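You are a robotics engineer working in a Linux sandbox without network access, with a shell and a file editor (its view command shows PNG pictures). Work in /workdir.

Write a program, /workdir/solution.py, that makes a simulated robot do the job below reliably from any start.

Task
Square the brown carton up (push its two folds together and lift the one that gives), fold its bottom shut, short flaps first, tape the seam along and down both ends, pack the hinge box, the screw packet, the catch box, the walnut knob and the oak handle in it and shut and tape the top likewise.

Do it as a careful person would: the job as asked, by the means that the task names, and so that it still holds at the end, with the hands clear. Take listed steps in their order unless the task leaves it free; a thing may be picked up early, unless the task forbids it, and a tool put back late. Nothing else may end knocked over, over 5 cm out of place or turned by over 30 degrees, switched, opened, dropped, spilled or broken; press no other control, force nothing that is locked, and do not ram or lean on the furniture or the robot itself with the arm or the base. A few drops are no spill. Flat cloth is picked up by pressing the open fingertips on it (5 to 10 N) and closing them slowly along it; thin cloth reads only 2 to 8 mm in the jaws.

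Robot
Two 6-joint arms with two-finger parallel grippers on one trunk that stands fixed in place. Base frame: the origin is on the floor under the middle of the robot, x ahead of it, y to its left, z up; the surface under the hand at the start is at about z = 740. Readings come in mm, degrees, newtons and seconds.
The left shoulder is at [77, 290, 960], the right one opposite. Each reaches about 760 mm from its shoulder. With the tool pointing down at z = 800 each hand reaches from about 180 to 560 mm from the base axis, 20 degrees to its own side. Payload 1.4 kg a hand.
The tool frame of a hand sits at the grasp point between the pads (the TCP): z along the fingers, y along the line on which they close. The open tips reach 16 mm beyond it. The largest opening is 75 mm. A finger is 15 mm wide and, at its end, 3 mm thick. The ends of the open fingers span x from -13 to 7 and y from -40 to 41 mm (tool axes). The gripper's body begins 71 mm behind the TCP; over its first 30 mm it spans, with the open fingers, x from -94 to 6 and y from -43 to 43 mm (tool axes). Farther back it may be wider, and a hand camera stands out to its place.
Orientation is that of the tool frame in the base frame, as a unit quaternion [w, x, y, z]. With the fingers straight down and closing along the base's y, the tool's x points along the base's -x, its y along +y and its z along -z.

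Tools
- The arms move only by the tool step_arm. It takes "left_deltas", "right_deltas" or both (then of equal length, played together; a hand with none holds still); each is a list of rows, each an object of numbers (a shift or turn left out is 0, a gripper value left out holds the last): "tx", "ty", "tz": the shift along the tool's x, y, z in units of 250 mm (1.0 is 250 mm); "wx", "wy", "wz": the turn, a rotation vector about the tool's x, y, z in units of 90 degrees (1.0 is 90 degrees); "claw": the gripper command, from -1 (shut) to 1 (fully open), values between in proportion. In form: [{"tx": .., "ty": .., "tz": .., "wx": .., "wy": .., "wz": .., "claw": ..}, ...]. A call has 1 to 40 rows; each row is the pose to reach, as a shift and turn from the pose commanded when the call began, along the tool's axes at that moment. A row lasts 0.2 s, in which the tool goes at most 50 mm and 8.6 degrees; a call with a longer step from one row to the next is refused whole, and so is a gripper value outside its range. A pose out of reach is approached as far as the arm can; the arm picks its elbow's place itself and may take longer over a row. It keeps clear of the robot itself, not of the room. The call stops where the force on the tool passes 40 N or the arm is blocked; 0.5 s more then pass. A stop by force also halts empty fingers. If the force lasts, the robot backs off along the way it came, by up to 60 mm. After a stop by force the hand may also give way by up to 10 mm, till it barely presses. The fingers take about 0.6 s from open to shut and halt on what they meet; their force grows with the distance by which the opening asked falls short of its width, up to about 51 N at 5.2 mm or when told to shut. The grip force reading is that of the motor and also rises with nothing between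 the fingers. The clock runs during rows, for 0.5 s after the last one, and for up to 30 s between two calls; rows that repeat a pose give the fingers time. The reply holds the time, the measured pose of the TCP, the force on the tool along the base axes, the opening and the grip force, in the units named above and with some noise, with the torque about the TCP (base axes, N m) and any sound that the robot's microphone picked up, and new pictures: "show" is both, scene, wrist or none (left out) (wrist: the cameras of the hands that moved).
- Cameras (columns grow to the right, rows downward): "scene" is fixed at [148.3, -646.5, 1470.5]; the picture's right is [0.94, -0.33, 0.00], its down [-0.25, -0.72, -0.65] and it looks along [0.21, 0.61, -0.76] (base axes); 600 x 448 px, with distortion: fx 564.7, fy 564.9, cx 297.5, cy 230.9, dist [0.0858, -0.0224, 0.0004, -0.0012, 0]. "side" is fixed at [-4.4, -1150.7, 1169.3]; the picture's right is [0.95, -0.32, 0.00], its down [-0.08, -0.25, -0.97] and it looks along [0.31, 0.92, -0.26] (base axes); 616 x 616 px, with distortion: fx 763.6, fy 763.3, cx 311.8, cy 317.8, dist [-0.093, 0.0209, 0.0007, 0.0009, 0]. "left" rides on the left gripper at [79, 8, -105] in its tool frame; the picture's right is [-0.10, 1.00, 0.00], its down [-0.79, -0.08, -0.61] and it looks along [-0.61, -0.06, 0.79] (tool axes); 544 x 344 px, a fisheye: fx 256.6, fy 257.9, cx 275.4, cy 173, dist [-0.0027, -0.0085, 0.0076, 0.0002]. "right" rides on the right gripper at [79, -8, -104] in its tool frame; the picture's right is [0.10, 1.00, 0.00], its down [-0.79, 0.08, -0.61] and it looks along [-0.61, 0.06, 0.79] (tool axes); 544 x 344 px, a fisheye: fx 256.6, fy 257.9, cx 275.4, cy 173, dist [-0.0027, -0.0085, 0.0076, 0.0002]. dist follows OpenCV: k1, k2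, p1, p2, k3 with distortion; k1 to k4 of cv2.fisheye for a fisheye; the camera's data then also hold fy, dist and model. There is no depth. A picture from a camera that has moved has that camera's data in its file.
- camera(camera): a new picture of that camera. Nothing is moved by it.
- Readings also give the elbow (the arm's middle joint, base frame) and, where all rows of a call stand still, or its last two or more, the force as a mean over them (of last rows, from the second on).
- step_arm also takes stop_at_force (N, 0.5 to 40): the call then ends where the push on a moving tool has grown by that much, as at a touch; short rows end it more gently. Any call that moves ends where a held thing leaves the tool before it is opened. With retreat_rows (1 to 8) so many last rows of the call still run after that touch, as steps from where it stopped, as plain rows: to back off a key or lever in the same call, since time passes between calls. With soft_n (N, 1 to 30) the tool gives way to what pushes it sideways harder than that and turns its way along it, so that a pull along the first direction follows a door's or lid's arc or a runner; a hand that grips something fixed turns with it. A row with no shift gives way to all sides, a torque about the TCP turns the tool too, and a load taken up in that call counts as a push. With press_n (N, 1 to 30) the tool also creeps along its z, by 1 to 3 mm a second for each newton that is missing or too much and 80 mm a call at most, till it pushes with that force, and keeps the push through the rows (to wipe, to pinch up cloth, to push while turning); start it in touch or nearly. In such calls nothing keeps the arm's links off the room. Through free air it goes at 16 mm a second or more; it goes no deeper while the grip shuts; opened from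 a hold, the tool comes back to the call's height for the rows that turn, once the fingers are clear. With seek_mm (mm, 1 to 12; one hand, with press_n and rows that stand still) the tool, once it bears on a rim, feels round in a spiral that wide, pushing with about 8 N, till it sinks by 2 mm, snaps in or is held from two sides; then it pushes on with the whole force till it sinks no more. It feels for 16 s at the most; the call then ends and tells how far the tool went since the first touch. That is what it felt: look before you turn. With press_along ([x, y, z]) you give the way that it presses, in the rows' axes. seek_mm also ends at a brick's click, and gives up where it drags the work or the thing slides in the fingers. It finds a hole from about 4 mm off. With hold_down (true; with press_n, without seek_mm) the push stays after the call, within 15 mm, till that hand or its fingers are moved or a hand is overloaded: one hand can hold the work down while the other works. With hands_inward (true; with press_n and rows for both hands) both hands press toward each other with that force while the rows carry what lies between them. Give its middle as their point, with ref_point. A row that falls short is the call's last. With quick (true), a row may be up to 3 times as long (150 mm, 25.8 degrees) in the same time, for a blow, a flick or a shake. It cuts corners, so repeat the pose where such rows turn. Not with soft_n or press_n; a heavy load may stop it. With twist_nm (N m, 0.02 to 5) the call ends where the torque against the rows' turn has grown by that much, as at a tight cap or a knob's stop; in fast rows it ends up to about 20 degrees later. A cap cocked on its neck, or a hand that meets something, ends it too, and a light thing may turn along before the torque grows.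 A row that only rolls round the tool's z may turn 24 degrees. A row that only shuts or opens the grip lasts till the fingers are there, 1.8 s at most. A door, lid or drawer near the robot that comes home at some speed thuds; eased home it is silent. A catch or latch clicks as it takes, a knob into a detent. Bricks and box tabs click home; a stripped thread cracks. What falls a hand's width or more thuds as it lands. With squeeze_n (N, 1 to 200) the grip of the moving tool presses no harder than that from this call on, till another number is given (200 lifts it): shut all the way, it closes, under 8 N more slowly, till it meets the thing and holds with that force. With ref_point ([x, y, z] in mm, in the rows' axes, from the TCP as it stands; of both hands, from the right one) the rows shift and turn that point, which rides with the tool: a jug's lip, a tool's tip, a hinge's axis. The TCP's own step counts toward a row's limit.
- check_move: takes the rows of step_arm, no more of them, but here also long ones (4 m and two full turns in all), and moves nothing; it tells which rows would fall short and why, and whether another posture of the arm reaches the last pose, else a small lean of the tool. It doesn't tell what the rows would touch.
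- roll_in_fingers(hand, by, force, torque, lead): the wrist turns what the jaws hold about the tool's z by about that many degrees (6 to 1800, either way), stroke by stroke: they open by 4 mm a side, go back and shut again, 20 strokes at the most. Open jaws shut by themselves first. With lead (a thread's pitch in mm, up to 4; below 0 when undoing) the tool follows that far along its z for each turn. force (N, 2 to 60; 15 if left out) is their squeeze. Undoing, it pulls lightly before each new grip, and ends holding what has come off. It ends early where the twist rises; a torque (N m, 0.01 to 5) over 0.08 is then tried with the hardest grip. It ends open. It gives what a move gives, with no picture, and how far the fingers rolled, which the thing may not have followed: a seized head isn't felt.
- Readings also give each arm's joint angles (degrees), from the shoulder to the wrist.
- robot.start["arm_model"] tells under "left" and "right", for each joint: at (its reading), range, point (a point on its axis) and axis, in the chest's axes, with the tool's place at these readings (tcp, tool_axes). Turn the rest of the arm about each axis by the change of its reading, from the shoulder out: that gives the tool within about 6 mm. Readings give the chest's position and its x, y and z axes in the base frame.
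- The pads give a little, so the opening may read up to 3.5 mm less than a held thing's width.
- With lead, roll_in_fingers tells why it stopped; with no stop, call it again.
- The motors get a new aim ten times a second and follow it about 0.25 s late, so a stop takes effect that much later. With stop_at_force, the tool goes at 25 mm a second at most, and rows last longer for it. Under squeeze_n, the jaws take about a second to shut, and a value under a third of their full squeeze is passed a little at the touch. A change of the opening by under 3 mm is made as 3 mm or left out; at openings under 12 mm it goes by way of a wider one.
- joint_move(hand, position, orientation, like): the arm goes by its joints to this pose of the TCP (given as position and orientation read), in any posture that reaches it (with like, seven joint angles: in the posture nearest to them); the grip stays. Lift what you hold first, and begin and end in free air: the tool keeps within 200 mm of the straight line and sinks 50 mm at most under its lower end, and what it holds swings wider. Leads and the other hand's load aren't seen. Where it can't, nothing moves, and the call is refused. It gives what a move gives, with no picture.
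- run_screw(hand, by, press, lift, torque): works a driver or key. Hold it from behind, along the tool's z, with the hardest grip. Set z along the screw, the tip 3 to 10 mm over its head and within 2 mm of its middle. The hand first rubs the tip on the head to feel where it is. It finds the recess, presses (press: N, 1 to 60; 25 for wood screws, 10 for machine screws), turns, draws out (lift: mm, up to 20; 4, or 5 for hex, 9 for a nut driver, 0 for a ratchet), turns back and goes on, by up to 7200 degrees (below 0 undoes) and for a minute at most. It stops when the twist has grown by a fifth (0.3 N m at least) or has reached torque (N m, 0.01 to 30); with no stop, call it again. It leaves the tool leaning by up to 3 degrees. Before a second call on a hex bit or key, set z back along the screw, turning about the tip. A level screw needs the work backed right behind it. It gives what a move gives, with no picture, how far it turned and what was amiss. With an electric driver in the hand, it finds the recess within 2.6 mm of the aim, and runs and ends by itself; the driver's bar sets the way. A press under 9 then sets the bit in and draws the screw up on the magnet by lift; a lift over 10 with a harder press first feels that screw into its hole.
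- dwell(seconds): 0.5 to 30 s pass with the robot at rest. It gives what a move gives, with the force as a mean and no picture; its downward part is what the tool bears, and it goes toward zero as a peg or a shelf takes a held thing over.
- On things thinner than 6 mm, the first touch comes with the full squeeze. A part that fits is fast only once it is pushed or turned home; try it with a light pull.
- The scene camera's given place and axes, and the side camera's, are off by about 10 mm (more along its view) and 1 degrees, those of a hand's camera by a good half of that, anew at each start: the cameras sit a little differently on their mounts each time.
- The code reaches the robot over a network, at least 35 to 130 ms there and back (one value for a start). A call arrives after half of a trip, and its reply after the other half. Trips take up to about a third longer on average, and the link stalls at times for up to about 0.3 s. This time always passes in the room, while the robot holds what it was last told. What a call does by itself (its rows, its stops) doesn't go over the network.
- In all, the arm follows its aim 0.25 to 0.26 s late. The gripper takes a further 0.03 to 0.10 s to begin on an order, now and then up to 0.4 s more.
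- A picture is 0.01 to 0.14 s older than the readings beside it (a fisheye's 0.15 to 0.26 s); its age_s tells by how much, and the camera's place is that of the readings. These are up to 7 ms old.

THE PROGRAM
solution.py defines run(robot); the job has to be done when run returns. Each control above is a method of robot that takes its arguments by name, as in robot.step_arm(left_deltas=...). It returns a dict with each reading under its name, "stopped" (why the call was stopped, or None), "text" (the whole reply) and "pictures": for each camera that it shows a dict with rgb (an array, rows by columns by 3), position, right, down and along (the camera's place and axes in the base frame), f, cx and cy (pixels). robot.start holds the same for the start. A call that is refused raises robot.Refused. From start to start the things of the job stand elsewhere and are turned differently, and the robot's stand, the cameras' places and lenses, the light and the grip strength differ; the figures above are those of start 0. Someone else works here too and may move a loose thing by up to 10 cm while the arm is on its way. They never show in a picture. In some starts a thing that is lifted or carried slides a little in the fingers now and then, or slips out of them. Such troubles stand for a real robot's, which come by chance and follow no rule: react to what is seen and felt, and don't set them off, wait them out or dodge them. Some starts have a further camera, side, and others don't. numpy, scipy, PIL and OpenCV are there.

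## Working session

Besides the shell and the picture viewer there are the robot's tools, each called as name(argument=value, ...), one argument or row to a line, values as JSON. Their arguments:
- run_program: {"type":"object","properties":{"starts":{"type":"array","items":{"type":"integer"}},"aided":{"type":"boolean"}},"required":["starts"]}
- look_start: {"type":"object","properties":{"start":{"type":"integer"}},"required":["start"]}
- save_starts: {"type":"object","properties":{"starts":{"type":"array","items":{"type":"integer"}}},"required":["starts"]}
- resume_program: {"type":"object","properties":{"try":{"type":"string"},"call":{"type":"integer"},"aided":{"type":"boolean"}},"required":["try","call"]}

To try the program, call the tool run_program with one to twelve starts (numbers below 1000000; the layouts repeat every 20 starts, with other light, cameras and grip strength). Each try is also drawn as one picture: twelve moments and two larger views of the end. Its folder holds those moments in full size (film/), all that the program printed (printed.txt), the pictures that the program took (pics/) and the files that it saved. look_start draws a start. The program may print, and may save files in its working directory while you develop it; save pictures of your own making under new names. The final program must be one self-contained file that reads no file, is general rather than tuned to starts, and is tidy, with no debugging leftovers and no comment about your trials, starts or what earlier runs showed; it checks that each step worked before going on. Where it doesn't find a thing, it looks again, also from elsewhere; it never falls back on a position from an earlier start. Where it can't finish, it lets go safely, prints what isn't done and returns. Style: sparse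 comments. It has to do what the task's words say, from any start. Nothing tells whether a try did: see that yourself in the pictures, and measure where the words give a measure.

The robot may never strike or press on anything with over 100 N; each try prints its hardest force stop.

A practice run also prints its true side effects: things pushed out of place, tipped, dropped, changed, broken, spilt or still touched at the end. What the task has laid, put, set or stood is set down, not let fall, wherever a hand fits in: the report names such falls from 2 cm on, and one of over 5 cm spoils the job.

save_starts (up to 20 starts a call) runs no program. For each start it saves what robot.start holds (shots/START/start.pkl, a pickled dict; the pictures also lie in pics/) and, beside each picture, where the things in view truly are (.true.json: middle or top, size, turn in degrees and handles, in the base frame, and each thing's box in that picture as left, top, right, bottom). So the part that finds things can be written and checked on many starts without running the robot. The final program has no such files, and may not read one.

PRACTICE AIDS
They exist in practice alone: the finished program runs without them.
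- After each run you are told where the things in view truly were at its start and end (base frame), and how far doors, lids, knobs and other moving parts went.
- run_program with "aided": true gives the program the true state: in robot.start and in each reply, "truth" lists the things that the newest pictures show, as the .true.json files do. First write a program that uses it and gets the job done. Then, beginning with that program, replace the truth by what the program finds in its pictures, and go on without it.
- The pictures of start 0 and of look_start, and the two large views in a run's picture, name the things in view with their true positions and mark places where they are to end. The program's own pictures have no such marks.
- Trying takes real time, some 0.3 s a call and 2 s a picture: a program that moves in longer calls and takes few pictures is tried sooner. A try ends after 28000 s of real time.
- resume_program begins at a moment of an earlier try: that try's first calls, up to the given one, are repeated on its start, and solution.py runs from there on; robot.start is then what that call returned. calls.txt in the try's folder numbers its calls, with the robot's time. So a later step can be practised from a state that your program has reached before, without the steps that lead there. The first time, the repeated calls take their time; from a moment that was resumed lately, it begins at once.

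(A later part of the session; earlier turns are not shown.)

run_program(
  starts=[100,105,106,110,112,114,116,119],
)

```text
start 100: the program ran to its end; ended at 872 s after 372 calls; force stops 3, the hardest at 42 N; side effects: none; picture: runs/089_start100/film.png
truly, at the start (base frame, mm): brown carton middle [326.0, -127.0, 742.0], turned -79.0 degrees; hinge box middle [421.0, 144.0, 761.0], turned -81.0 degrees; brown carton inside top [284.0, -135.0, 808.0], turned -79.0 degrees; screw packet middle [331.0, 116.0, 763.0], turned -70.0 degrees; catch box middle [307.0, 216.0, 759.0], turned -77.0 degrees; walnut knob middle [395.0, 251.0, 765.0], turned -165.0 degrees; oak handle middle [327.0, 321.0, 760.0], turned -159.0 degrees; fittings board middle [354.0, 220.0, 744.0], turned -165.0 degrees; brown carton left bottom flap middle [244.0, -112.0, 748.0], turned to 0.0 degrees (shut 90.0, open 0.0); brown carton left wall middle [320.0, -97.0, 748.0], turned to 2.0 degrees (shut 90.0, open 0.0); brown carton front bottom flap middle [246.0, -142.0, 742.0], turned to 0.0 degrees (shut 90.0, open 0.0); brown carton left top flap middle [396.0, -83.0, 748.0], turned to 0.0 degrees (shut 90.0, open 0.0); brown carton back bottom flap middle [269.0, -270.0, 750.0], turned to 0.0 degrees (shut 90.0, open 0.0); brown carton front top flap middle [406.0, -112.0, 742.0], turned to 0.0 degrees (shut 90.0, open 0.0); brown carton back wall middle [349.0, -255.0, 750.0], turned to 178.0 degrees (shut 90.0, open 0.0); brown carton right bottom flap middle [279.0, -299.0, 744.0], turned to -0.0 degrees (shut 90.0, open 0.0)
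truly, at the end (base frame, mm): brown carton middle [321.0, -63.0, 790.0], turned -31.0 degrees; hinge box middle [421.0, 144.0, 761.0], turned -81.0 degrees; brown carton inside top [286.0, -120.0, 748.0], turned -31.0 degrees; screw packet middle [331.0, 116.0, 763.0], turned -70.0 degrees; catch box middle [307.0, 216.0, 759.0], turned -77.0 degrees; walnut knob middle [395.0, 251.0, 765.0], turned -165.0 degrees; oak handle middle [327.0, 321.0, 760.0], turned -159.0 degrees; brown carton back top flap middle [257.0, -179.0, 871.0], turned to 1.2 degrees (shut 90.0, open 0.0); brown carton left top flap middle [207.0, -71.0, 867.0], turned to 1.4 degrees (shut 90.0, open 0.0); brown carton front top flap middle [321.0, -63.0, 871.0], turned to 1.0 degrees (shut 90.0, open 0.0); brown carton right top flap middle [371.0, -171.0, 867.0], turned to 0.0 degrees (shut 90.0, open 0.0); brown carton back wall middle [256.0, -179.0, 790.0], turned to 92.4 degrees (shut 90.0, open 0.0); brown carton left wall middle [206.0, -71.0, 790.0], turned to 87.6 degrees (shut 90.0, open 0.0); brown carton left bottom flap middle [235.0, -87.0, 750.0], turned to 98.4 degrees (shut 90.0, open 0.0); brown carton right wall middle [371.0, -171.0, 790.0], turned to 87.6 degrees (shut 90.0, open 0.0); brown carton back bottom flap middle [273.0, -151.0, 742.0], turned to 90.7 degrees (shut 90.0, open 0.0)
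truly, parts that move: brown carton left bottom flap turns from 90 (shut) to 0 (open) degrees: 0 at the start, 0 to 166.3 on the way, 98.4 at the end; brown carton left wall turns from 90 (shut) to 0 (open) degrees: 2 at the start, 2 to 135 on the way, 87.6 at the end; brown carton front bottom flap turns from 90 (shut) to 0 (open) degrees: 0 at the start, 0 to 90.8 on the way, 90.7 at the end; brown carton left top flap turns from 90 (shut) to 0 (open) degrees: 0 at the start, -4.8 to 3.3 on the way, 1.4 at the end; brown carton back bottom flap turns from 90 (shut) to 0 (open) degrees: 0 at the start, -12.3 to 90.8 on the way, 90.7 at the end; brown carton front top flap turns from 90 (shut) to 0 (open) degrees: 0 at the start, -10.3 to 6.3 on the way, 1 at the end; brown carton back wall turns from 90 (shut) to 0 (open) degrees: 178 at the start, 45 to 178 on the way, 92.4 at the end; brown carton right bottom flap turns from 90 (shut) to 0 (open) degrees: -0 at the start, -0 to 167.6 on the way, 99.1 at the end
FAILED 150 turn the tape gun a move ended early: stopped in row 4 (right hand): the force
FAILED 157 find the carton again a move ended early: stopped in row 14 (right hand): the forc
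FAILED 165 find the carton again a move ended early: stopped in row 2 (right hand): the force
FAILED 267 turn the top up what the left hand held slipped out
FAILED 281 make room at the top a move ended early: out of reach
FAILED 294 make room at the top a move ended early: out of reach
FAILED 307 make room at the top a move ended early: out of reach
FAILED 321 make room at the top a move ended early: out of reach
FAILED 334 make room at the top a move ended early: out of reach
FAILED 347 make room at the top a move ended early: out of reach
FAILED 360 make room at the top a move ended early: out of reach
FAILED 372 END could not make room at the top

start 105: the program ran to its end; ended at 1110 s after 451 calls; force stops 0; side effects: none; picture: runs/089_start105/film.png
truly, at the start (base frame, mm): brown carton middle [418.0, -114.0, 742.0], turned -79.0 degrees; hinge box middle [352.0, 194.0, 761.0], turned -130.0 degrees; brown carton inside top [377.0, -123.0, 808.0], turned -79.0 degrees; screw packet middle [272.0, 243.0, 763.0], turned -119.0 degrees; catch box middle [332.0, 327.0, 759.0], turned -126.0 degrees; walnut knob middle [416.0, 284.0, 765.0], turned 146.0 degrees; oak handle middle [424.0, 381.0, 760.0], turned 152.0 degrees; brown carton left bottom flap middle [336.0, -100.0, 748.0], turned to 0.0 degrees (shut 90.0, open 0.0); brown carton front bottom flap middle [339.0, -130.0, 742.0], turned to 0.0 degrees (shut 90.0, open 0.0); brown carton left wall middle [412.0, -85.0, 748.0], turned to 2.0 degrees (shut 90.0, open 0.0); brown carton left top flap middle [488.0, -69.0, 748.0], turned to 0.0 degrees (shut 90.0, open 0.0); fittings board middle [365.0, 295.0, 744.0], turned 146.0 degrees; brown carton back bottom flap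 middle [364.0, -258.0, 750.0], turned to 0.0 degrees (shut 90.0, open 0.0); brown carton front top flap middle [498.0, -98.0, 742.0], turned to 0.0 degrees (shut 90.0, open 0.0); brown carton back wall middle [444.0, -241.0, 750.0], turned to 178.0 degrees (shut 90.0, open 0.0); brown carton right bottom flap middle [374.0, -286.0, 744.0], turned to -0.0 degrees (shut 90.0, open 0.0)
truly, at the end (base frame, mm): brown carton middle [474.0, -55.0, 790.0], turned -45.0 degrees; hinge box middle [465.0, -161.0, 760.0], turned -138.0 degrees; brown carton inside top [427.0, -102.0, 748.0], turned -45.0 degrees; screw packet middle [418.0, -133.0, 760.0], turned -136.0 degrees; catch box middle [373.0, -79.0, 758.0], turned -137.0 degrees; walnut knob middle [458.0, -102.0, 763.0], turned -170.0 degrees; oak handle middle [412.0, -93.0, 758.0], turned -137.0 degrees; fittings board middle [365.0, 295.0, 744.0], turned 146.0 degrees; brown carton left wall middle [360.0, -36.0, 790.0], turned to 87.4 degrees (shut 90.0, open 0.0); brown carton left top flap middle [384.0, -58.0, 831.0], turned to 95.1 degrees (shut 90.0, open 0.0); brown carton front top flap middle [450.0, -79.0, 838.0], turned to 90.6 degrees (shut 90.0, open 0.0); brown carton left bottom flap middle [385.0, -58.0, 746.0], turned to 89.8 degrees (shut 90.0, open 0.0); brown carton back top flap middle [407.0, -130.0, 838.0], turned to 90.4 degrees (shut 90.0, open 0.0); blue tape gun middle [524.0, -453.0, 769.0], turned 7.0 degrees
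truly, parts that move: brown carton left bottom flap turns from 90 (shut) to 0 (open) degrees: 0 at the start, 0 to 166.1 on the way, 89.8 at the end; brown carton front bottom flap turns from 90 (shut) to 0 (open) degrees: 0 at the start, -1.5 to 90.8 on the way, 90.2 at the end; brown carton left wall turns from 90 (shut) to 0 (open) degrees: 2 at the start, 2 to 135 on the way, 87.4 at the end; brown carton left top flap turns from 90 (shut) to 0 (open) degrees: 0 at the start, -3.6 to 157 on the way, 95.1 at the end; brown carton back bottom flap turns from 90 (shut) to 0 (open) degrees: 0 at the start, -16.6 to 90.6 on the way, 90.2 at the end; brown carton front top flap turns from 90 (shut) to 0 (open) degrees: 0 at the start, -17.2 to 90.6 on the way, 90.6 at the end; brown carton back wall turns from 90 (shut) to 0 (open) degrees: 178 at the start, 45 to 178 on the way, 92.6 at the end; brown carton right bottom flap turns from 90 (shut) to 0 (open) degrees: -0 at the start, -0 to 166.3 on the way, 89.8 at the end
FAILED 285 pack the catch box the catch box is not between the fingers

start 106: the program ran to its end; ended at 910 s after 353 calls; force stops 0; side effects: none; picture: runs/089_start106/film.png
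truly, at the start (base frame, mm): brown carton middle [455.0, -164.0, 742.0], turned -58.0 degrees; hinge box middle [527.0, 140.0, 761.0], turned -55.0 degrees; brown carton inside top [419.0, -186.0, 808.0], turned -58.0 degrees; screw packet middle [460.0, 74.0, 763.0], turned -44.0 degrees; catch box middle [393.0, 153.0, 759.0], turned -51.0 degrees; walnut knob middle [456.0, 224.0, 765.0], turned -139.0 degrees; oak handle middle [364.0, 256.0, 760.0], turned -133.0 degrees; fittings board middle [433.0, 177.0, 744.0], turned -139.0 degrees; brown carton left bottom flap middle [373.0, -180.0, 748.0], turned to 0.0 degrees (shut 90.0, open 0.0); brown carton front bottom flap middle [386.0, -207.0, 742.0], turned to 0.0 degrees (shut 90.0, open 0.0); brown carton left wall middle [439.0, -138.0, 748.0], turned to 2.0 degrees (shut 90.0, open 0.0); brown carton back bottom flap middle [455.0, -317.0, 750.0], turned to 0.0 degrees (shut 90.0, open 0.0); brown carton left top flap middle [505.0, -97.0, 748.0], turned to 0.0 degrees (shut 90.0, open 0.0); brown carton right bottom flap middle [474.0, -341.0, 744.0], turned to -0.0 degrees (shut 90.0, open 0.0); brown carton back wall middle [524.0, -274.0, 750.0], turned to 178.0 degrees (shut 90.0, open 0.0); brown carton front top flap middle [524.0, -121.0, 742.0], turned to 0.0 degrees (shut 90.0, open 0.0)
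truly, at the end (base frame, mm): brown carton middle [337.0, -164.0, 854.0], turned -45.0 degrees; hinge box middle [527.0, 140.0, 761.0], turned -55.0 degrees; brown carton inside top [383.0, -117.0, 896.0], turned -45.0 degrees; screw packet middle [460.0, 74.0, 763.0], turned -44.0 degrees; catch box middle [393.0, 153.0, 759.0], turned -51.0 degrees; walnut knob middle [456.0, 224.0, 765.0], turned -139.0 degrees; oak handle middle [364.0, 256.0, 760.0], turned -133.0 degrees; brown carton front bottom flap middle [360.0, -141.0, 902.0], turned to 90.6 degrees (shut 90.0, open 0.0); brown carton left bottom flap middle [339.0, -75.0, 892.0], turned to 100.2 degrees (shut 90.0, open 0.0); brown carton back bottom flap middle [412.0, -97.0, 902.0], turned to 90.7 degrees (shut 90.0, open 0.0); brown carton right bottom flap middle [433.0, -163.0, 892.0], turned to 100.9 degrees (shut 90.0, open 0.0); brown carton left wall middle [317.0, -51.0, 854.0], turned to 87.0 degrees (shut 90.0, open 0.0); brown carton back wall middle [435.0, -74.0, 854.0], turned to 93.0 degrees (shut 90.0, open 0.0); brown carton right wall middle [455.0, -187.0, 854.0], turned to 87.0 degrees (shut 90.0, open 0.0); brown carton front top flap middle [337.0, -164.0, 773.0], turned to 0.4 degrees (shut 90.0, open 0.0); brown carton left top flap middle [317.0, -51.0, 777.0], turned to 0.0 degrees (shut 90.0, open 0.0)
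truly, parts that move: brown carton left bottom flap turns from 90 (shut) to 0 (open) degrees: 0 at the start, 0 to 167 on the way, 100.2 at the end; brown carton front bottom flap turns from 90 (shut) to 0 (open) degrees: 0 at the start, -1.5 to 90.7 on the way, 90.6 at the end; brown carton left wall turns from 90 (shut) to 0 (open) degrees: 2 at the start, 2 to 135 on the way, 87 at the end; brown carton back bottom flap turns from 90 (shut) to 0 (open) degrees: 0 at the start, -18.9 to 90.7 on the way, 90.7 at the end; brown carton left top flap turns from 90 (shut) to 0 (open) degrees: 0 at the start, 0 to 0 on the way, 0 at the end; brown carton right bottom flap turns from 90 (shut) to 0 (open) degrees: -0 at the start, -0 to 168.1 on the way, 100.9 at the end; brown carton back wall turns from 90 (shut) to 0 (open) degrees: 178 at the start, 45 to 178 on the way, 93 at the end; brown carton front top flap turns from 90 (shut) to 0 (open) degrees: 0 at the start, -0.2 to 0.8 on the way, 0.4 at the end
FAILED 192 tape the bottom a move ended early: out of reach
FAILED 246 tape the bottom what the right hand held slipped out
FAILED 270 turn the tape gun the gun's handle is not between the fingers
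FAILED 285 turn the tape gun the gun's handle is not between the fingers
FAILED 301 turn the tape gun the gun's handle is not between the fingers
FAILED 317 turn the tape gun the gun's handle is not between the fingers
FAILED 331 turn the tape gun a pose is out of the right arm's reach
FAILED 342 turn the tape gun a pose is out of the right arm's reach
FAILED 353 END could not turn the tape gun

start 110: the program ran to its end; ended at 1040 s after 425 calls; force stops 0; side effects: none; picture: runs/089_start110/film.png
truly, at the start (base frame, mm): hinge box middle [609.0, 149.0, 761.0], turned -39.0 degrees; brown carton inside top [350.0, -169.0, 808.0], turned -111.0 degrees; screw packet middle [562.0, 67.0, 763.0], turned -28.0 degrees; catch box middle [476.0, 125.0, 759.0], turned -35.0 degrees; walnut knob middle [517.0, 210.0, 765.0], turned -123.0 degrees; oak handle middle [420.0, 216.0, 760.0], turned -117.0 degrees; brown carton back wall middle [342.0, -306.0, 750.0], turned to 178.0 degrees (shut 90.0, open 0.0); brown carton left wall middle [401.0, -157.0, 748.0], turned to 2.0 degrees (shut 90.0, open 0.0); brown carton back bottom flap middle [266.0, -276.0, 750.0], turned to 0.0 degrees (shut 90.0, open 0.0); brown carton back top flap middle [418.0, -335.0, 750.0], turned to 0.0 degrees (shut 90.0, open 0.0); brown carton right wall middle [331.0, -334.0, 744.0], turned to 2.0 degrees (shut 90.0, open 0.0); brown carton front bottom flap middle [314.0, -155.0, 742.0], turned to 0.0 degrees (shut 90.0, open 0.0); brown carton front top flap middle [465.0, -214.0, 742.0], turned to 0.0 degrees (shut 90.0, open 0.0); brown carton left bottom flap middle [329.0, -128.0, 748.0], turned to 0.0 degrees (shut 90.0, open 0.0); brown carton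 left top flap middle [473.0, -185.0, 748.0], turned to 0.0 degrees (shut 90.0, open 0.0); brown carton right bottom flap middle [259.0, -305.0, 744.0], turned to -0.0 degrees (shut 90.0, open 0.0)
truly, at the end (base frame, mm): brown carton middle [471.0, -21.0, 790.0], turned -44.0 degrees; hinge box middle [466.0, -128.0, 760.0], turned 45.0 degrees; brown carton inside top [425.0, -69.0, 748.0], turned -44.0 degrees; screw packet middle [421.0, -99.0, 761.0], turned 46.0 degrees; catch box middle [377.0, -47.0, 758.0], turned 46.0 degrees; walnut knob middle [455.0, -64.0, 762.0], turned -61.0 degrees; oak handle middle [411.0, -62.0, 756.0], turned -129.0 degrees; brown carton left wall middle [357.0, -4.0, 790.0], turned to 87.0 degrees (shut 90.0, open 0.0); brown carton left top flap middle [382.0, -26.0, 831.0], turned to 95.7 degrees (shut 90.0, open 0.0); fittings board middle [508.0, 159.0, 744.0], turned -123.0 degrees; blue tape gun middle [457.0, -600.0, 769.0], turned 1.0 degrees; brown carton front top flap middle [448.0, -45.0, 838.0], turned to 90.5 degrees (shut 90.0, open 0.0); brown carton left bottom flap middle [382.0, -26.0, 746.0], turned to 89.8 degrees (shut 90.0, open 0.0); brown carton back top flap middle [406.0, -98.0, 838.0], turned to 90.4 degrees (shut 90.0, open 0.0); brown carton back wall middle [383.0, -121.0, 790.0], turned to 93.0 degrees (shut 90.0, open 0.0); brown carton right top flap middle [472.0, -117.0, 833.0], turned to 91.5 degrees (shut 90.0, open 0.0)
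truly, parts that move: brown carton back wall turns from 90 (shut) to 0 (open) degrees: 178 at the start, 45 to 178 on the way, 93 at the end; brown carton left wall turns from 90 (shut) to 0 (open) degrees: 2 at the start, 2 to 135 on the way, 87 at the end; brown carton back bottom flap turns from 90 (shut) to 0 (open) degrees: 0 at the start, -27 to 90.7 on the way, 90.2 at the end; brown carton back top flap turns from 90 (shut) to 0 (open) degrees: 0 at the start, -3.2 to 90.4 on the way, 90.4 at the end; brown carton right wall turns from 90 (shut) to 0 (open) degrees: 2 at the start, 2 to 135 on the way, 87 at the end; brown carton front bottom flap turns from 90 (shut) to 0 (open) degrees: 0 at the start, -1.5 to 90.7 on the way, 90.3 at the end; brown carton front top flap turns from 90 (shut) to 0 (open) degrees: 0 at the start, -13.3 to 90.6 on the way, 90.5 at the end; brown carton left bottom flap turns from 90 (shut) to 0 (open) degrees: 0 at the start, 0 to 166.2 on the way, 89.8 at the end

start 112: the program ran to its end; ended at 1220 s after 506 calls; force stops 0; side effects: none; picture: runs/089_start112/film.png
truly, at the start (base frame, mm): brown carton middle [394.0, -131.0, 742.0], turned -107.0 degrees; hinge box middle [438.0, 201.0, 761.0], turned 162.0 degrees; brown carton inside top [354.0, -119.0, 808.0], turned -107.0 degrees; screw packet middle [453.0, 294.0, 763.0], turned 173.0 degrees; catch box middle [553.0, 270.0, 759.0], turned 166.0 degrees; walnut knob middle [545.0, 175.0, 765.0], turned 78.0 degrees; oak handle middle [638.0, 204.0, 760.0], turned 84.0 degrees; brown carton left bottom flap middle [329.0, -80.0, 748.0], turned to 0.0 degrees (shut 90.0, open 0.0); brown carton front bottom flap middle [316.0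, -108.0, 742.0], turned to 0.0 degrees (shut 90.0, open 0.0); brown carton left wall middle [403.0, -102.0, 748.0], turned to 2.0 degrees (shut 90.0, open 0.0); brown carton back bottom flap middle [279.0, -232.0, 750.0], turned to 0.0 degrees (shut 90.0, open 0.0); brown carton back wall middle [357.0, -255.0, 750.0], turned to 178.0 degrees (shut 90.0, open 0.0); brown carton right bottom flap middle [274.0, -262.0, 744.0], turned to -0.0 degrees (shut 90.0, open 0.0); brown carton left top flap middle [477.0, -124.0, 748.0], turned to 0.0 degrees (shut 90.0, open 0.0); brown carton right wall middle [349.0, -285.0, 744.0], turned to 2.0 degrees (shut 90.0, open 0.0); brown carton front top flap middle [472.0, -154.0, 742.0], turned to 0.0 degrees (shut 90.0, open 0.0)
truly, at the end (base frame, mm): brown carton middle [474.0, -20.0, 790.0], turned -46.0 degrees; hinge box middle [465.0, -125.0, 760.0], turned -137.0 degrees; brown carton inside top [426.0, -66.0, 748.0], turned -46.0 degrees; screw packet middle [419.0, -96.0, 760.0], turned -136.0 degrees; catch box middle [376.0, -41.0, 758.0], turned -136.0 degrees; walnut knob middle [455.0, -63.0, 761.0], turned 129.0 degrees; oak handle middle [414.0, -59.0, 756.0], turned -136.0 degrees; brown carton left wall middle [360.0, 0.0, 790.0], turned to 87.0 degrees (shut 90.0, open 0.0); brown carton left top flap middle [385.0, -22.0, 831.0], turned to 96.0 degrees (shut 90.0, open 0.0); fittings board middle [535.0, 227.0, 744.0], turned 78.0 degrees; blue tape gun middle [451.0, -478.0, 769.0], turned 18.0 degrees; brown carton front top flap middle [450.0, -43.0, 838.0], turned to 90.6 degrees (shut 90.0, open 0.0); brown carton left bottom flap middle [385.0, -22.0, 746.0], turned to 89.8 degrees (shut 90.0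, open 0.0); brown carton back top flap middle [407.0, -95.0, 838.0], turned to 90.4 degrees (shut 90.0, open 0.0); brown carton front bottom flap middle [450.0, -43.0, 742.0], turned to 90.2 degrees (shut 90.0, open 0.0); brown carton back wall middle [383.0, -118.0, 790.0], turned to 93.0 degrees (shut 90.0, open 0.0)
truly, parts that move: brown carton left bottom flap turns from 90 (shut) to 0 (open) degrees: 0 at the start, 0 to 166.6 on the way, 89.8 at the end; brown carton front bottom flap turns from 90 (shut) to 0 (open) degrees: 0 at the start, -1.5 to 90.7 on the way, 90.2 at the end; brown carton left wall turns from 90 (shut) to 0 (open) degrees: 2 at the start, 2 to 135 on the way, 87 at the end; brown carton back bottom flap turns from 90 (shut) to 0 (open) degrees: 0 at the start, -17.7 to 90.7 on the way, 90.2 at the end; brown carton back wall turns from 90 (shut) to 0 (open) degrees: 178 at the start, 45 to 178 on the way, 93 at the end; brown carton right bottom flap turns from 90 (shut) to 0 (open) degrees: -0 at the start, -0 to 167.5 on the way, 89.8 at the end; brown carton left top flap turns from 90 (shut) to 0 (open) degrees: 0 at the start, 0 to 159.6 on the way, 96 at the end; brown carton right wall turns from 90 (shut) to 0 (open) degrees: 2 at the start, 2 to 135 on the way, 87 at the end
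FAILED 149 tape the bottom what the right hand held slipped out
FAILED 292 pack the screw packet what the left hand held slipped out
FAILED 476 put the tape gun back what the right hand held slipped out

start 114: the program ran to its end; ended at 1183 s after 485 calls; force stops 0; side effects: none; picture: runs/089_start114/film.png
truly, at the start (base frame, mm): brown carton middle [410.0, -203.0, 742.0], turned -75.0 degrees; hinge box middle [518.0, 298.0, 761.0], turned 61.0 degrees; brown carton inside top [370.0, -214.0, 808.0], turned -75.0 degrees; screw packet middle [607.0, 266.0, 763.0], turned 72.0 degrees; catch box middle [564.0, 172.0, 759.0], turned 65.0 degrees; walnut knob middle [473.0, 198.0, 765.0], turned -23.0 degrees; oak handle middle [484.0, 101.0, 760.0], turned -17.0 degrees; brown carton left bottom flap middle [328.0, -195.0, 748.0], turned to 0.0 degrees (shut 90.0, open 0.0); brown carton left wall middle [402.0, -174.0, 748.0], turned to 2.0 degrees (shut 90.0, open 0.0); brown carton front bottom flap middle [332.0, -225.0, 742.0], turned to 0.0 degrees (shut 90.0, open 0.0); brown carton left top flap middle [477.0, -154.0, 748.0], turned to 0.0 degrees (shut 90.0, open 0.0); fittings board middle [525.0, 198.0, 744.0], turned -23.0 degrees; brown carton front top flap middle [489.0, -182.0, 742.0], turned to 0.0 degrees (shut 90.0, open 0.0); brown carton back bottom flap middle [366.0, -350.0, 750.0], turned to 0.0 degrees (shut 90.0, open 0.0); brown carton back wall middle [444.0, -329.0, 750.0], turned to 178.0 degrees (shut 90.0, open 0.0); brown carton right bottom flap middle [377.0, -378.0, 744.0], turned to -0.0 degrees (shut 90.0, open 0.0)
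truly, at the end (base frame, mm): brown carton middle [460.0, -15.0, 790.0], turned -44.0 degrees; hinge box middle [450.0, -116.0, 760.0], turned 45.0 degrees; brown carton inside top [414.0, -63.0, 748.0], turned -44.0 degrees; screw packet middle [399.0, -91.0, 759.0], turned 49.0 degrees; catch box middle [357.0, -37.0, 758.0], turned 51.0 degrees; walnut knob middle [439.0, -60.0, 761.0], turned 36.0 degrees; oak handle middle [392.0, -51.0, 759.0], turned 46.0 degrees; blue tape gun middle [383.0, -511.0, 769.0], turned -2.0 degrees; brown carton left wall middle [344.0, 3.0, 790.0], turned to 89.2 degrees (shut 90.0, open 0.0); brown carton left top flap middle [368.0, -19.0, 832.0], turned to 94.0 degrees (shut 90.0, open 0.0); fittings board middle [525.0, 198.0, 744.0], turned -23.0 degrees; brown carton front top flap middle [437.0, -39.0, 838.0], turned to 90.6 degrees (shut 90.0, open 0.0); brown carton left bottom flap middle [368.0, -19.0, 746.0], turned to 89.9 degrees (shut 90.0, open 0.0); brown carton back top flap middle [392.0, -88.0, 838.0], turned to 90.6 degrees (shut 90.0, open 0.0); brown carton front bottom flap middle [437.0, -39.0, 742.0], turned to 90.3 degrees (shut 90.0, open 0.0); brown carton back wall middle [369.0, -112.0, 790.0], turned to 90.8 degrees (shut 90.0, open 0.0)
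truly, parts that move: brown carton left bottom flap turns from 90 (shut) to 0 (open) degrees: 0 at the start, 0 to 162.9 on the way, 89.9 at the end; brown carton left wall turns from 90 (shut) to 0 (open) degrees: 2 at the start, 2 to 135 on the way, 89.2 at the end; brown carton front bottom flap turns from 90 (shut) to 0 (open) degrees: 0 at the start, -0.6 to 91.1 on the way, 90.3 at the end; brown carton left top flap turns from 90 (shut) to 0 (open) degrees: 0 at the start, -1.9 to 155.6 on the way, 94 at the end; brown carton front top flap turns from 90 (shut) to 0 (open) degrees: 0 at the start, -7 to 90.6 on the way, 90.6 at the end; brown carton back bottom flap turns from 90 (shut) to 0 (open) degrees: 0 at the start, -15.2 to 91 on the way, 90.3 at the end; brown carton back wall turns from 90 (shut) to 0 (open) degrees: 178 at the start, 45 to 178 on the way, 90.8 at the end; brown carton right bottom flap turns from 90 (shut) to 0 (open) degrees: -0 at the start, -0 to 165.5 on the way, 89.9 at the end
FAILED 233 turn the top up what the left hand held slipped out
FAILED 274 pack the hinge box what the left hand held slipped out

start 116: the program ran to its end; ended at 752 s after 318 calls; force stops 0; side effects: none; picture: runs/089_start116/film.png
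truly, at the start (base frame, mm): brown carton middle [290.0, -52.0, 742.0], turned -91.0 degrees; hinge box middle [481.0, 255.0, 761.0], turned -10.0 degrees; brown carton inside top [248.0, -51.0, 808.0], turned -91.0 degrees; screw packet middle [478.0, 161.0, 763.0], turned 1.0 degrees; catch box middle [376.0, 171.0, 759.0], turned -6.0 degrees; walnut knob middle [371.0, 266.0, 765.0], turned -94.0 degrees; oak handle middle [283.0, 225.0, 760.0], turned -88.0 degrees; brown carton back wall middle [288.0, -181.0, 750.0], turned to 178.0 degrees (shut 90.0, open 0.0); brown carton front top flap middle [372.0, -53.0, 742.0], turned to 0.0 degrees (shut 90.0, open 0.0); brown carton left wall middle [291.0, -21.0, 748.0], turned to 2.0 degrees (shut 90.0, open 0.0); brown carton back top flap middle [370.0, -183.0, 750.0], turned to 0.0 degrees (shut 90.0, open 0.0); brown carton left top flap middle [368.0, -23.0, 748.0], turned to 0.0 degrees (shut 90.0, open 0.0); brown carton right wall middle [288.0, -212.0, 744.0], turned to 2.0 degrees (shut 90.0, open 0.0); brown carton right top flap middle [365.0, -213.0, 744.0], turned to -0.0 degrees (shut 90.0, open 0.0); fittings board middle [387.0, 217.0, 744.0], turned -94.0 degrees; brown carton front bottom flap middle [209.0, -50.0, 742.0], turned to 0.0 degrees (shut 90.0, open 0.0)
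truly, at the end (base frame, mm): brown carton middle [369.0, -192.0, 854.0], turned -44.0 degrees; hinge box middle [481.0, 255.0, 761.0], turned -10.0 degrees; brown carton inside top [415.0, -144.0, 896.0], turned -44.0 degrees; screw packet middle [478.0, 161.0, 763.0], turned 1.0 degrees; catch box middle [376.0, 171.0, 759.0], turned -6.0 degrees; walnut knob middle [371.0, 266.0, 765.0], turned -94.0 degrees; oak handle middle [283.0, 225.0, 760.0], turned -88.0 degrees; brown carton front bottom flap middle [387.0, -173.0, 922.0], turned to 53.2 degrees (shut 90.0, open 0.0); brown carton left bottom flap middle [370.0, -103.0, 893.0], turned to 98.7 degrees (shut 90.0, open 0.0); brown carton back bottom flap middle [447.0, -119.0, 922.0], turned to 53.0 degrees (shut 90.0, open 0.0); brown carton right bottom flap middle [465.0, -190.0, 892.0], turned to 100.2 degrees (shut 90.0, open 0.0); brown carton left wall middle [347.0, -79.0, 854.0], turned to 87.1 degrees (shut 90.0, open 0.0); brown carton back wall middle [466.0, -100.0, 854.0], turned to 92.9 degrees (shut 90.0, open 0.0); brown carton right wall middle [487.0, -213.0, 854.0], turned to 87.1 degrees (shut 90.0, open 0.0); brown carton front top flap middle [369.0, -191.0, 773.0], turned to 1.7 degrees (shut 90.0, open 0.0); brown carton left top flap middle [348.0, -79.0, 777.0], turned to 1.1 degrees (shut 90.0, open 0.0)
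truly, parts that move: brown carton back wall turns from 90 (shut) to 0 (open) degrees: 178 at the start, 45 to 178 on the way, 92.9 at the end; brown carton front top flap turns from 90 (shut) to 0 (open) degrees: 0 at the start, 0 to 1.9 on the way, 1.7 at the end; brown carton left wall turns from 90 (shut) to 0 (open) degrees: 2 at the start, 2 to 135 on the way, 87.1 at the end; brown carton back top flap turns from 90 (shut) to 0 (open) degrees: 0 at the start, 0 to 1.3 on the way, 0 at the end; brown carton left top flap turns from 90 (shut) to 0 (open) degrees: 0 at the start, 0 to 4.6 on the way, 1.1 at the end; brown carton right wall turns from 90 (shut) to 0 (open) degrees: 2 at the start, 2 to 135 on the way, 87.1 at the end; brown carton right top flap turns from 90 (shut) to 0 (open) degrees: -0 at the start, -0 to -0 on the way, 0 at the end; brown carton front bottom flap turns from 90 (shut) to 0 (open) degrees: 0 at the start, -1.5 to 90.6 on the way, 53.2 at the end
FAILED 84 square the carton a move ended early: out of reach
FAILED 211 tape the bottom what the right hand held slipped out
FAILED 250 turn the tape gun a pose is out of the right arm's reach
FAILED 262 turn the tape gun a pose is out of the right arm's reach
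FAILED 273 turn the tape gun a pose is out of the right arm's reach
FAILED 284 turn the tape gun a pose is out of the right arm's reach
FAILED 295 turn the tape gun a pose is out of the right arm's reach
FAILED 306 turn the tape gun a pose is out of the right arm's reach
FAILED 318 END could not turn the tape gun

start 119: the program ran to its end; ended at 971 s after 400 calls; force stops 0; side effects: none; picture: runs/089_start119/film.png
truly, at the start (base frame, mm): brown carton middle [367.0, -166.0, 742.0], turned -84.0 degrees; hinge box middle [389.0, 268.0, 761.0], turned 74.0 degrees; brown carton inside top [325.0, -171.0, 808.0], turned -84.0 degrees; screw packet middle [482.0, 256.0, 763.0], turned 85.0 degrees; catch box middle [463.0, 155.0, 759.0], turned 78.0 degrees; walnut knob middle [368.0, 160.0, 765.0], turned -10.0 degrees; oak handle middle [401.0, 68.0, 760.0], turned -4.0 degrees; fittings board middle [419.0, 171.0, 744.0], turned -10.0 degrees; brown carton left bottom flap middle [287.0, -145.0, 748.0], turned to 0.0 degrees (shut 90.0, open 0.0); brown carton front bottom flap middle [286.0, -175.0, 742.0], turned to 0.0 degrees (shut 90.0, open 0.0); brown carton left wall middle [364.0, -137.0, 748.0], turned to 2.0 degrees (shut 90.0, open 0.0); brown carton back bottom flap middle [300.0, -304.0, 750.0], turned to 0.0 degrees (shut 90.0, open 0.0); brown carton back wall middle [381.0, -296.0, 750.0], turned to 178.0 degrees (shut 90.0, open 0.0); brown carton left top flap middle [441.0, -128.0, 748.0], turned to 0.0 degrees (shut 90.0, open 0.0); brown carton front top flap middle [448.0, -158.0, 742.0], turned to 0.0 degrees (shut 90.0, open 0.0); brown carton right bottom flap middle [308.0, -334.0, 744.0], turned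 to -0.0 degrees (shut 90.0, open 0.0)
truly, at the end (base frame, mm): brown carton middle [326.0, -126.0, 790.0], turned -33.0 degrees; hinge box middle [389.0, 268.0, 761.0], turned 74.0 degrees; brown carton inside top [290.0, -182.0, 748.0], turned -33.0 degrees; screw packet middle [482.0, 256.0, 763.0], turned 85.0 degrees; catch box middle [463.0, 155.0, 759.0], turned 78.0 degrees; walnut knob middle [368.0, 160.0, 765.0], turned -10.0 degrees; oak handle middle [401.0, 68.0, 760.0], turned -4.0 degrees; brown carton back top flap middle [249.0, -234.0, 871.0], turned to 1.2 degrees (shut 90.0, open 0.0); brown carton left top flap middle [207.0, -128.0, 867.0], turned to 1.4 degrees (shut 90.0, open 0.0); brown carton front top flap middle [328.0, -122.0, 871.0], turned to -6.3 degrees (shut 90.0, open 0.0); brown carton right top flap middle [369.0, -233.0, 867.0], turned to 0.0 degrees (shut 90.0, open 0.0); brown carton back wall middle [249.0, -234.0, 790.0], turned to 87.4 degrees (shut 90.0, open 0.0); brown carton left wall middle [206.0, -127.0, 790.0], turned to 92.6 degrees (shut 90.0, open 0.0); brown carton left bottom flap middle [233.0, -146.0, 751.0], turned to 99.0 degrees (shut 90.0, open 0.0); brown carton right wall middle [369.0, -233.0, 790.0], turned to 92.6 degrees (shut 90.0, open 0.0); brown carton back bottom flap middle [267.0, -207.0, 742.0], turned to 90.6 degrees (shut 90.0, open 0.0)
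truly, parts that move: brown carton left bottom flap turns from 90 (shut) to 0 (open) degrees: 0 at the start, 0 to 165.6 on the way, 99 at the end; brown carton front bottom flap turns from 90 (shut) to 0 (open) degrees: 0 at the start, -0.9 to 91.1 on the way, 90.6 at the end; brown carton left wall turns from 90 (shut) to 0 (open) degrees: 2 at the start, 2 to 135 on the way, 92.6 at the end; brown carton back bottom flap turns from 90 (shut) to 0 (open) degrees: 0 at the start, -24.1 to 91.1 on the way, 90.6 at the end; brown carton back wall turns from 90 (shut) to 0 (open) degrees: 178 at the start, 45 to 178 on the way, 87.4 at the end; brown carton left top flap turns from 90 (shut) to 0 (open) degrees: 0 at the start, 0 to 4.1 on the way, 1.4 at the end; brown carton front top flap turns from 90 (shut) to 0 (open) degrees: 0 at the start, -10.2 to 0.8 on the way, -6.3 at the end; brown carton right bottom flap turns from 90 (shut) to 0 (open) degrees: -0 at the start, -0 to 167.5 on the way, 96.7 at the end
FAILED 178 tape the bottom the tape's end did not stick
FAILED 294 turn the top up what the left hand held slipped out
FAILED 308 make room at the top a move ended early: out of reach
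FAILED 321 make room at the top a move ended early: out of reach
FAILED 334 make room at the top a move ended early: out of reach
FAILED 347 make room at the top a move ended early: out of reach
FAILED 360 make room at the top a move ended early: out of reach
FAILED 373 make room at the top a move ended early: out of reach
FAILED 387 make room at the top a move ended early: out of reach
FAILED 400 END could not make room at the top
```

```bash
cd /workdir; r(){ echo "== $1"; awk -v a=$2 -v b=$3 '$1>=a && $1<=b' runs/$1/log.txt | grep -v "room to work\|still there\|failed \[" | cut -c1-${4:-230}; }; r 089_start100 140 186 330; r 089_start100 258 294 330; r 089_start119 166 180; r 089_start119 286 308 330
```

```text
== 089_start100
145 box [ 360.5 -142.9  -46.2   -3.3   50.7   90.    49.    90. ] 0.94  
145 ## turn the tape gun 528
145 shift [ 330.6 -508.3  377.3    0. ] 5.43 [ 0.1  0.  -1. ] True
147 gun [ 333. -483.  352.    0.] 0.94 1.20 False [ 333. -483.   -8.    0.] 0.94 1.20 False 
149 gun held 22.00 [ 1.1 -0.2  3.2]
150   > stopped in row 4 (right hand): the force on the tool passed its limit at 40 N (the readings are from after the stop); the commanded pose is now the measured one
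150 FAILED turn the tape gun a move ended early: stopped in row 4 (right hand): the force on the tool passed its limit at 40 N (the readings are from after the stop); the commanded pose is now the measured one [('shift_gun', 1760), ('glide', 705), ('play', 718)]
150 ## find the carton again 545
157   > stopped in row 14 (right hand): the force on the tool passed its limit at 41 N (the readings are from after the stop); the commanded pose is now the measured one
157 FAILED find the carton again a move ended early: stopped in row 14 (right hand): the force on the tool passed its limit at 41 N (the readings are from after the stop); the commanded pose is now the measured one [('recover', 2055), ('let_go', 2043), ('lay_gun', 1731), ('glide', 705), ('play', 718)]
157 ## find the carton again 577
165   > stopped in row 2 (right hand): the force on the tool passed its limit at 42 N (the readings are from after the stop); the commanded pose is now the measured one
165 FAILED find the carton again a move ended early: stopped in row 2 (right hand): the force on the tool passed its limit at 42 N (the readings are from after the stop); the commanded pose is now the measured one [('recover', 2055), ('let_go', 2043), ('lay_gun', 1733), ('glide', 705), ('play', 718)]
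165 ## find the carton again 606
179 identify (162, False, array([ 360., -143.,  -48.,   -1.,   52.,   90.,   51.,   90.]), 0.89)  
181 gun [ 340. -487.  350.    0.] 0.87 1.25 False [ 396. -500.  119.    0.] 0.44 1.21 False 
185 gun [ 337. -488.  350.    0.] 0.94 1.39 True [ 337. -488.  -10.    0.] 0.94 1.39 True 
185 ## turn the tape gun 672
185 shift [ 333.2 -507.9  375.3    0. ] 11.22 [ 0.1  0.  -1. ] True
== 089_start100
259 box [ 365.1 -138.6  -76.2    3.4   -6.3   -2.9   -7.2   -2.1] 0.93  
259 ## turn the top up 1097
259 workplace Box(x=390, y=-120, yaw=-44, rim=99) 16.73
259 pinch (45, 35, -20) 17.05
266 pinched 14.80 [-1.9 -1.6  5.1]
267   > stopped in row 12 (left hand): the held thing left the tool; the commanded pose is now the measured one
267 FAILED turn the top up what the left hand held slipped out [('upend', 1640), ('glide', 705), ('play', 714), ('send', 755)]
267 ## find the carton again 1132
280 identify (99, True, array([ 279., -199., -136.,    4.,   -6.,   -3.,   -7.,    1.]), 0.45) (99, False, array([ 278., -173.,  -45.,    2.,    1.,   -2.,   -6.,   -0.]), 0.93)  
280 workplace Box(x=390, y=-120, yaw=-44, rim=99) 16.73
280 ## make room at the top 1164
280 workplace Box(x=390, y=-120, yaw=-44, rim=99) 16.73
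280 bear ((60, -15), 6) ((60, 0), 9)
281   > left hand out of reach, approached as far as the arm can: row 26 (row 26: the arm would meet the robot's body; short by 12.0 mm and 2.0 degrees)
281 FAILED make room at the top a move ended early: out of reach [('move_box', 1434), ('carry', 1437), ('bear', 1460), ('approach', 1391), ('travel', 848), ('glide', 705), ('play', 718)]
281 ## find the carton again 1179
293 identify (99, False, array([ 275., -170.,  -45.,    1.,   -2.,   -4.,   -5.,    2.]), 0.95)  
293 workplace Box(x=390, y=-120, yaw=-44, rim=99) 16.73
293 ## make room at the top 1211
293 workplace Box(x=390, y=-120, yaw=-44, rim=99) 16.73
293 bear ((60, -15), 4) ((60, 0), 9)
294   > left hand out of reach, approached as far as the arm can: row 14 (row 14: the arm would meet the robot's body; short by 17.0 mm and 4.0 degrees)
294 FAILED make room at the top a move ended early: out of reach [('move_box', 1434), ('carry', 1437), ('bear', 1460), ('approach', 1391), ('travel', 848), ('glide', 705), ('play', 718)]
294 ## find the carton again 1220
== 089_start119
171 press [-28.3  -1.2   4.6] [-0.6  0.4 19.5] [108.8  -5.3 -48.4] [ 3.4 -0.3 -4.3] 89
174 press [-27.9  -1.5   4.6] [-0.3  1.1 19.3] [ 80.5  -4.3 -47.1] [ 4.3  0.9 -4.3] 84
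177 press [-27.7  -1.5   4.7] [-0.1  0.8 17.6] [ 61.1  -7.  -46.2] [ 6.6  0.8 -3.8] 81
178 FAILED tape the bottom the tape's end did not stick [('tape', 1866), ('start_tape', 1816)]
178 ## find the carton again 743
== 089_start119
286 box [ 383.3 -130.3  -68.5   -4.2   -9.4   -3.9   -7.7    0. ] 0.91  
286 ## turn the top up 1318
286 workplace Box(x=390, y=-140, yaw=-48, rim=99) 16.73
286 pinch (55, 35, -20) 21.03
293 pinched 11.50 [-0.7 -1.8  3.8]
294   > stopped in row 13 (left hand): the held thing left the tool; the commanded pose is now the measured one
294 FAILED turn the top up what the left hand held slipped out [('upend', 1640), ('glide', 705), ('play', 714), ('send', 755)]
294 ## find the carton again 1353
307 identify (99, True, array([ 300., -153.,  -35.,   -4.,  -47.,   36.,  -14.,   -2.]), 0.48) (99, False, array([ 280., -180.,  -32.,   -3.,   -0.,   -0.,  -10.,    0.]), 0.96)  
307 workplace Box(x=390, y=-140, yaw=-48, rim=99) 16.73
307 ## make room at the top 1386
307 workplace Box(x=390, y=-140, yaw=-48, rim=99) 16.73
307 bear ((75, -15), -8) ((60, 0), 7)
308   > left hand out of reach, approached as far as the arm can: row 34 (row 34: the arm would meet the robot's body; short by 16.0 mm and 2.0 degrees)
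308 FAILED make room at the top a move ended early: out of reach [('move_box', 1434), ('carry', 1437), ('bear', 1460), ('approach', 1391), ('travel', 848), ('glide', 705), ('play', 718)]
308 ## find the carton again 1400
```

```bash
cd /workdir && r(){ echo "== $1"; awk -v a=$2 -v b=$3 '$1>=a && $1<=b' runs/$1/log.txt | grep -v "room to work\|still there\|failed \[\|identify\|find the carton\|seam" | cut -c1-${4:-230}; }; r 089_start106 184 193 300; r 089_start106 238 331 200; r 089_start116 83 84 300; r 089_start116 200 250 220; sed -n '1,/^class GunGrip/p' src/70_moves.py
```

```text
== 089_start106
184   > heard: rip
185   > heard: rip
186   > heard: rip
187   > heard: rip
187 passed [ 5.3 50.1  7.5] [-0.9 -0.5 14.5] [-76.3  -3.2  18.1] [ 1.1 -0.9  7.3] 44
189   > heard: rip
192   > right hand out of reach, approached as far as the arm can: row 1 (row 1: the arm would meet the robot's body; short by 5.0 mm and 0.0 degrees)
192 FAILED tape the bottom a move ended early: out of reach [('tape', 1867), ('run_tape', 1843), ('roll', 1801), ('glide', 705), ('play', 718)]
== 089_start106
239 gun held 21.80 [-0.5  0.1  1.8]
246   > heard: thud ; stopped in row 28 (right hand): the held thing left the tool; the commanded pose is now the measured one
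246 FAILED tape the bottom what the right hand held slipped out [('tape', 1866), ('start_tape', 1808), ('travel', 848), ('glide', 705), ('play', 714), ('send', 755)]
261 gun [ 604. -451.  106.  -90.] 0.54 1.06 True [ 573. -495.  217.   90.] 0.58 0.55 False 
266 gun [ 586. -459.  116.  -90.] 0.79 1.57 True [ 598. -451.  110.   90.] 0.47 0.62 False 
266 ## turn the tape gun 1154
266 shift [ 585.7 -434.4  -29.4  -90. ] 9.40 [-0.6  0.6 -0.6] False
268 gun [ 587. -461.  116.  -90.] 0.95 0.57 False 
270 gun held 0.00 [-1.7  0.2  4.2]
270 FAILED turn the tape gun the gun's handle is not between the fingers [('shift_gun', 1758), ('take_gun', 1723)]
281 ## turn the tape gun 1234
281 shift [ 586.8 -436.1  -29.   -90. ] 9.40 [-0.6  0.6 -0.6] False
283 gun [ 590. -462.  119.  -90.] 0.98 0.59 False 
285 gun held 43.90 [ 1.6 -0.2 -0.7]
285 FAILED turn the tape gun the gun's handle is not between the fingers [('shift_gun', 1758), ('take_gun', 1723)]
297 ## turn the tape gun 1303
297 shift [ 589.7 -461.9  -30.7  -90. ] 9.40 [-0.6  0.6 -0.6] False
299 gun [ 592. -459.  120.  -90.] 0.83 0.50 False 
301 gun held 43.90 [-3.3  1.4  1.2]
301 FAILED turn the tape gun the gun's handle is not between the fingers [('shift_gun', 1758), ('take_gun', 1723)]
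313 ## turn the tape gun 1374
313 shift [ 592.5 -459.4  -29.8  -90. ] 9.40 [-0.6  0.6 -0.6] False
315 gun [ 596. -459.  123.  -90.] 0.90 0.54 False 
317 gun held 44.10 [-2.7  2.2  0.1]
317 FAILED turn the tape gun the gun's handle is not between the fingers [('shift_gun', 1758), ('take_gun', 1723)]
329 ## turn the tape gun 1445
329 shift [ 596.5 -434.4  -27.3  -90. ] 1.07 [-0.6  0.6 -0.6] False
331 gun [ 607. -459.  125.  -90.] 1.00 0.60 False 
331 FAILED turn the tape gun a pose is out of the right arm's reach [('shift_gun', 1758), ('take_gun', 1719), ('glide', 694), ('order', 683)]
== 089_start116
84   > right hand out of reach, approached as far as the arm can: row 5 (row 5: the arm would meet the robot's body; short by 7.0 mm and 0.0 degrees)
84 FAILED square the carton a move ended early: out of reach [('square', 1570), ('unlock', 1554), ('reach_folds', 1521), ('settle', 769), ('glide', 705), ('play', 718)]
== 089_start116
202 gun [ 379. -559.   16.    0.] 0.89 1.20 True 
204 gun held 21.80 [-0.5  0.4  2.7]
211   > heard: thud ; stopped in row 22 (right hand): the held thing left the tool; the commanded pose is now the measured one
211 FAILED tape the bottom what the right hand held slipped out [('tape', 1866), ('start_tape', 1808), ('travel', 848), ('glide', 705), ('play', 714), ('send', 755)]
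227 gun 
229 gun [ 385. -762.  104.  -90.] 0.48 0.50 False [ 354. -772.  115. -180.] 0.36 0.34 False 
233 gun [ 463. -967.  276.  -90.] 0.43 0.44 False [ 447. -976.  282. -180.] 0.42 0.43 False 
237 gun [ 449. -994.  274. -180.] 0.45 0.46 False [ 471. -835.    8.   90.] 0.44 0.44 False 
244 gun 
246 gun [ 584. -480.  125.    0.] 0.77 1.25 False [ 584. -480.  125.    0.] 0.77 1.25 False 
250 gun [ 589. -478.  127.    0.] 0.78 1.35 True [ 553. -493.   56.    0.] 0.50 1.12 True 
250 ## turn the tape gun 945
250 shift [ 529.1 -478.4   51.8    0. ] -43.57 [-0.3 -0.6 -0.7] False
250 FAILED turn the tape gun a pose is out of the right arm's reach [('shift_gun', 1758), ('take_gun', 1711), ('travel', 848), ('glide', 694), ('order', 683)]


# ---------------------------------------------------------------- hand poses about the carton

SIDE = {"left": 1, "right": -1}


class Fold(NamedTuple):
    """A hand at its fold of the flat carton: where it feels the table, and its stance."""

    hand: str
    flat: np.ndarray
    floor: float = 2
    tilt: float = 42
    swing: float = 0
    across: float = 0

    def aim(self, along, up, push=0 * Z, opening=0, steeper=0):
        side = SIDE[self.hand]
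        R = lean(self.flat[2] + 90 - 90 * side, self.tilt - steeper, -90 * side) @ turn(Y, -self.swing)
        lower_tip = placed(self.flat, vec(along, self.across, self.floor + up))
        return Aim(lower_tip + R[:, 1] * np.sign(R[2, 1]) * opening / 2, R, opening, push)

    def outside(self, gap, up):
        return self.aim(65 - SIDE[self.hand] * (160 + gap), up)

    def squeeze(self, angle, force, up=3, opening=0, radius=130, down=0):
        """The left hand stops its fold while the right one pushes toward it, the end wall raised by `angle`."""
        c, s, _ = heading(angle)[0]
        line = vec(189 + 130 * c, 0, 130 * s)
        push = turn(Z, self.flat[2]) @ line * force / norm(line)
        if self.hand == "left":
            return self.aim(-95, 0, push * (1, 1, 0) - (2 + force / 4) * Z)
        return self.aim(95 + radius * c, up + radius * s, -push - down * Z, opening, np.interp(angle, (90, 140), (0, 22)))


class Box(NamedTuple):
    """The box with its worked end up. Its length runs from the left hand's end to the right hand's."""

    x: float
    y: float
    yaw: float
    rim: float

    def at(self, along, across, up):
        return placed(self, vec(along, across, self.rim + up))

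    def way(self, along, across, up):
        return turn(Z, self.yaw) @ vec(along, across, up)

    def local(self, point):
        return (point - self.at(0, 0, 0)) @ turn(Z, self.yaw)

    def pinch(self, along, across, up, pitch, swing, opening=0):
        R = turn(Z, self.yaw + 90) @ turn(Y, -pitch) @ turn(X, -swing) @ lean(0, 0, 90)
        return Aim(self.at(along, across, up), R, opening, at=0 * Z)

    def end(self, hand, stance, across, up, gap=0, force=0):
        """The shut fingertips against the hand's end wall."""
        point = self.at(-SIDE[hand] * (HALF_LENGTH + 1 + gap), across, up)
        az, (tilt, swing) = azimuth(point - SHOULDER[hand]), stance
        az += -22 if hand == "left" else np.clip(wrap(self.yaw + 180 - az), -68, 68)
        return Aim(point, lean(az + swing, tilt), 0, self.way(SIDE[hand] * force, 0, 0))

    def short(self, hand, inside, up, opening=75, inward=0, down=0, across=0):
        """The leading finger `inside` mm in from the hand's end wall, the jaws closing along the box."""
        side = SIDE[hand]
        R = turn(self.way(0, 1, 0), -25) @ lean(self.yaw + 90, 10) if hand == "left" else lean(self.yaw + 90, 17)
        middle = self.at(side * (inside - 92.5), across - 16, up - 4) + side * opening / 2 * R[:, 1]
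        return Aim(middle, R, opening, self.way(side * inward, 0, -down))

    def long(self, hand, across, up, inward=0, down=0):
        R, opening = (lean(self.yaw - 44, 58), 0) if hand == "left" else (lean(self.yaw + 90, 58), 75)
        return Aim(self.at(0, SIDE[hand] * across, up), R, opening, self.way(0, -SIDE[hand] * inward, -down))

    def straddle(self, up, down=0, opening=40, along=-30, across=0, push=0):
        return Aim(self.at(along, across, up), lean(self.yaw, 48), opening, self.way(push, 0, -down))

    def hold(self, along, across, up, down=0, swing=55, push=0):
        return Aim(self.at(along, across, up), lean(self.yaw - swing, 65), 0, self.way(push, 0, -down))

    def roll(self, grip, along, up, rise, push=0, down=0, across=0):
        """The gun's roller at a place on the seam, its handle raised by `rise` degrees from the way it tapes."""
        gun = turn(Z, self.yaw) @ turn(Y, rise) @ turn(X, 90)
        return Aim(self.at(along, across, up), gun @ grip.axes, 0, self.way(push, 0, -down), grip.local(ROLLER))

    def inside(self, along, across, up, sway, tilt=18):
        return Aim(self.at(along, across, up), turn(self.way(0, 1, 0), -sway) @ lean(self.yaw + 90, tilt), 0, at=0 * Z)


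def both(pose, *steps):
    return {hand: [pose(hand, *step) for step in steps] for hand in HANDS}


class GunGrip(NamedTuple):
```

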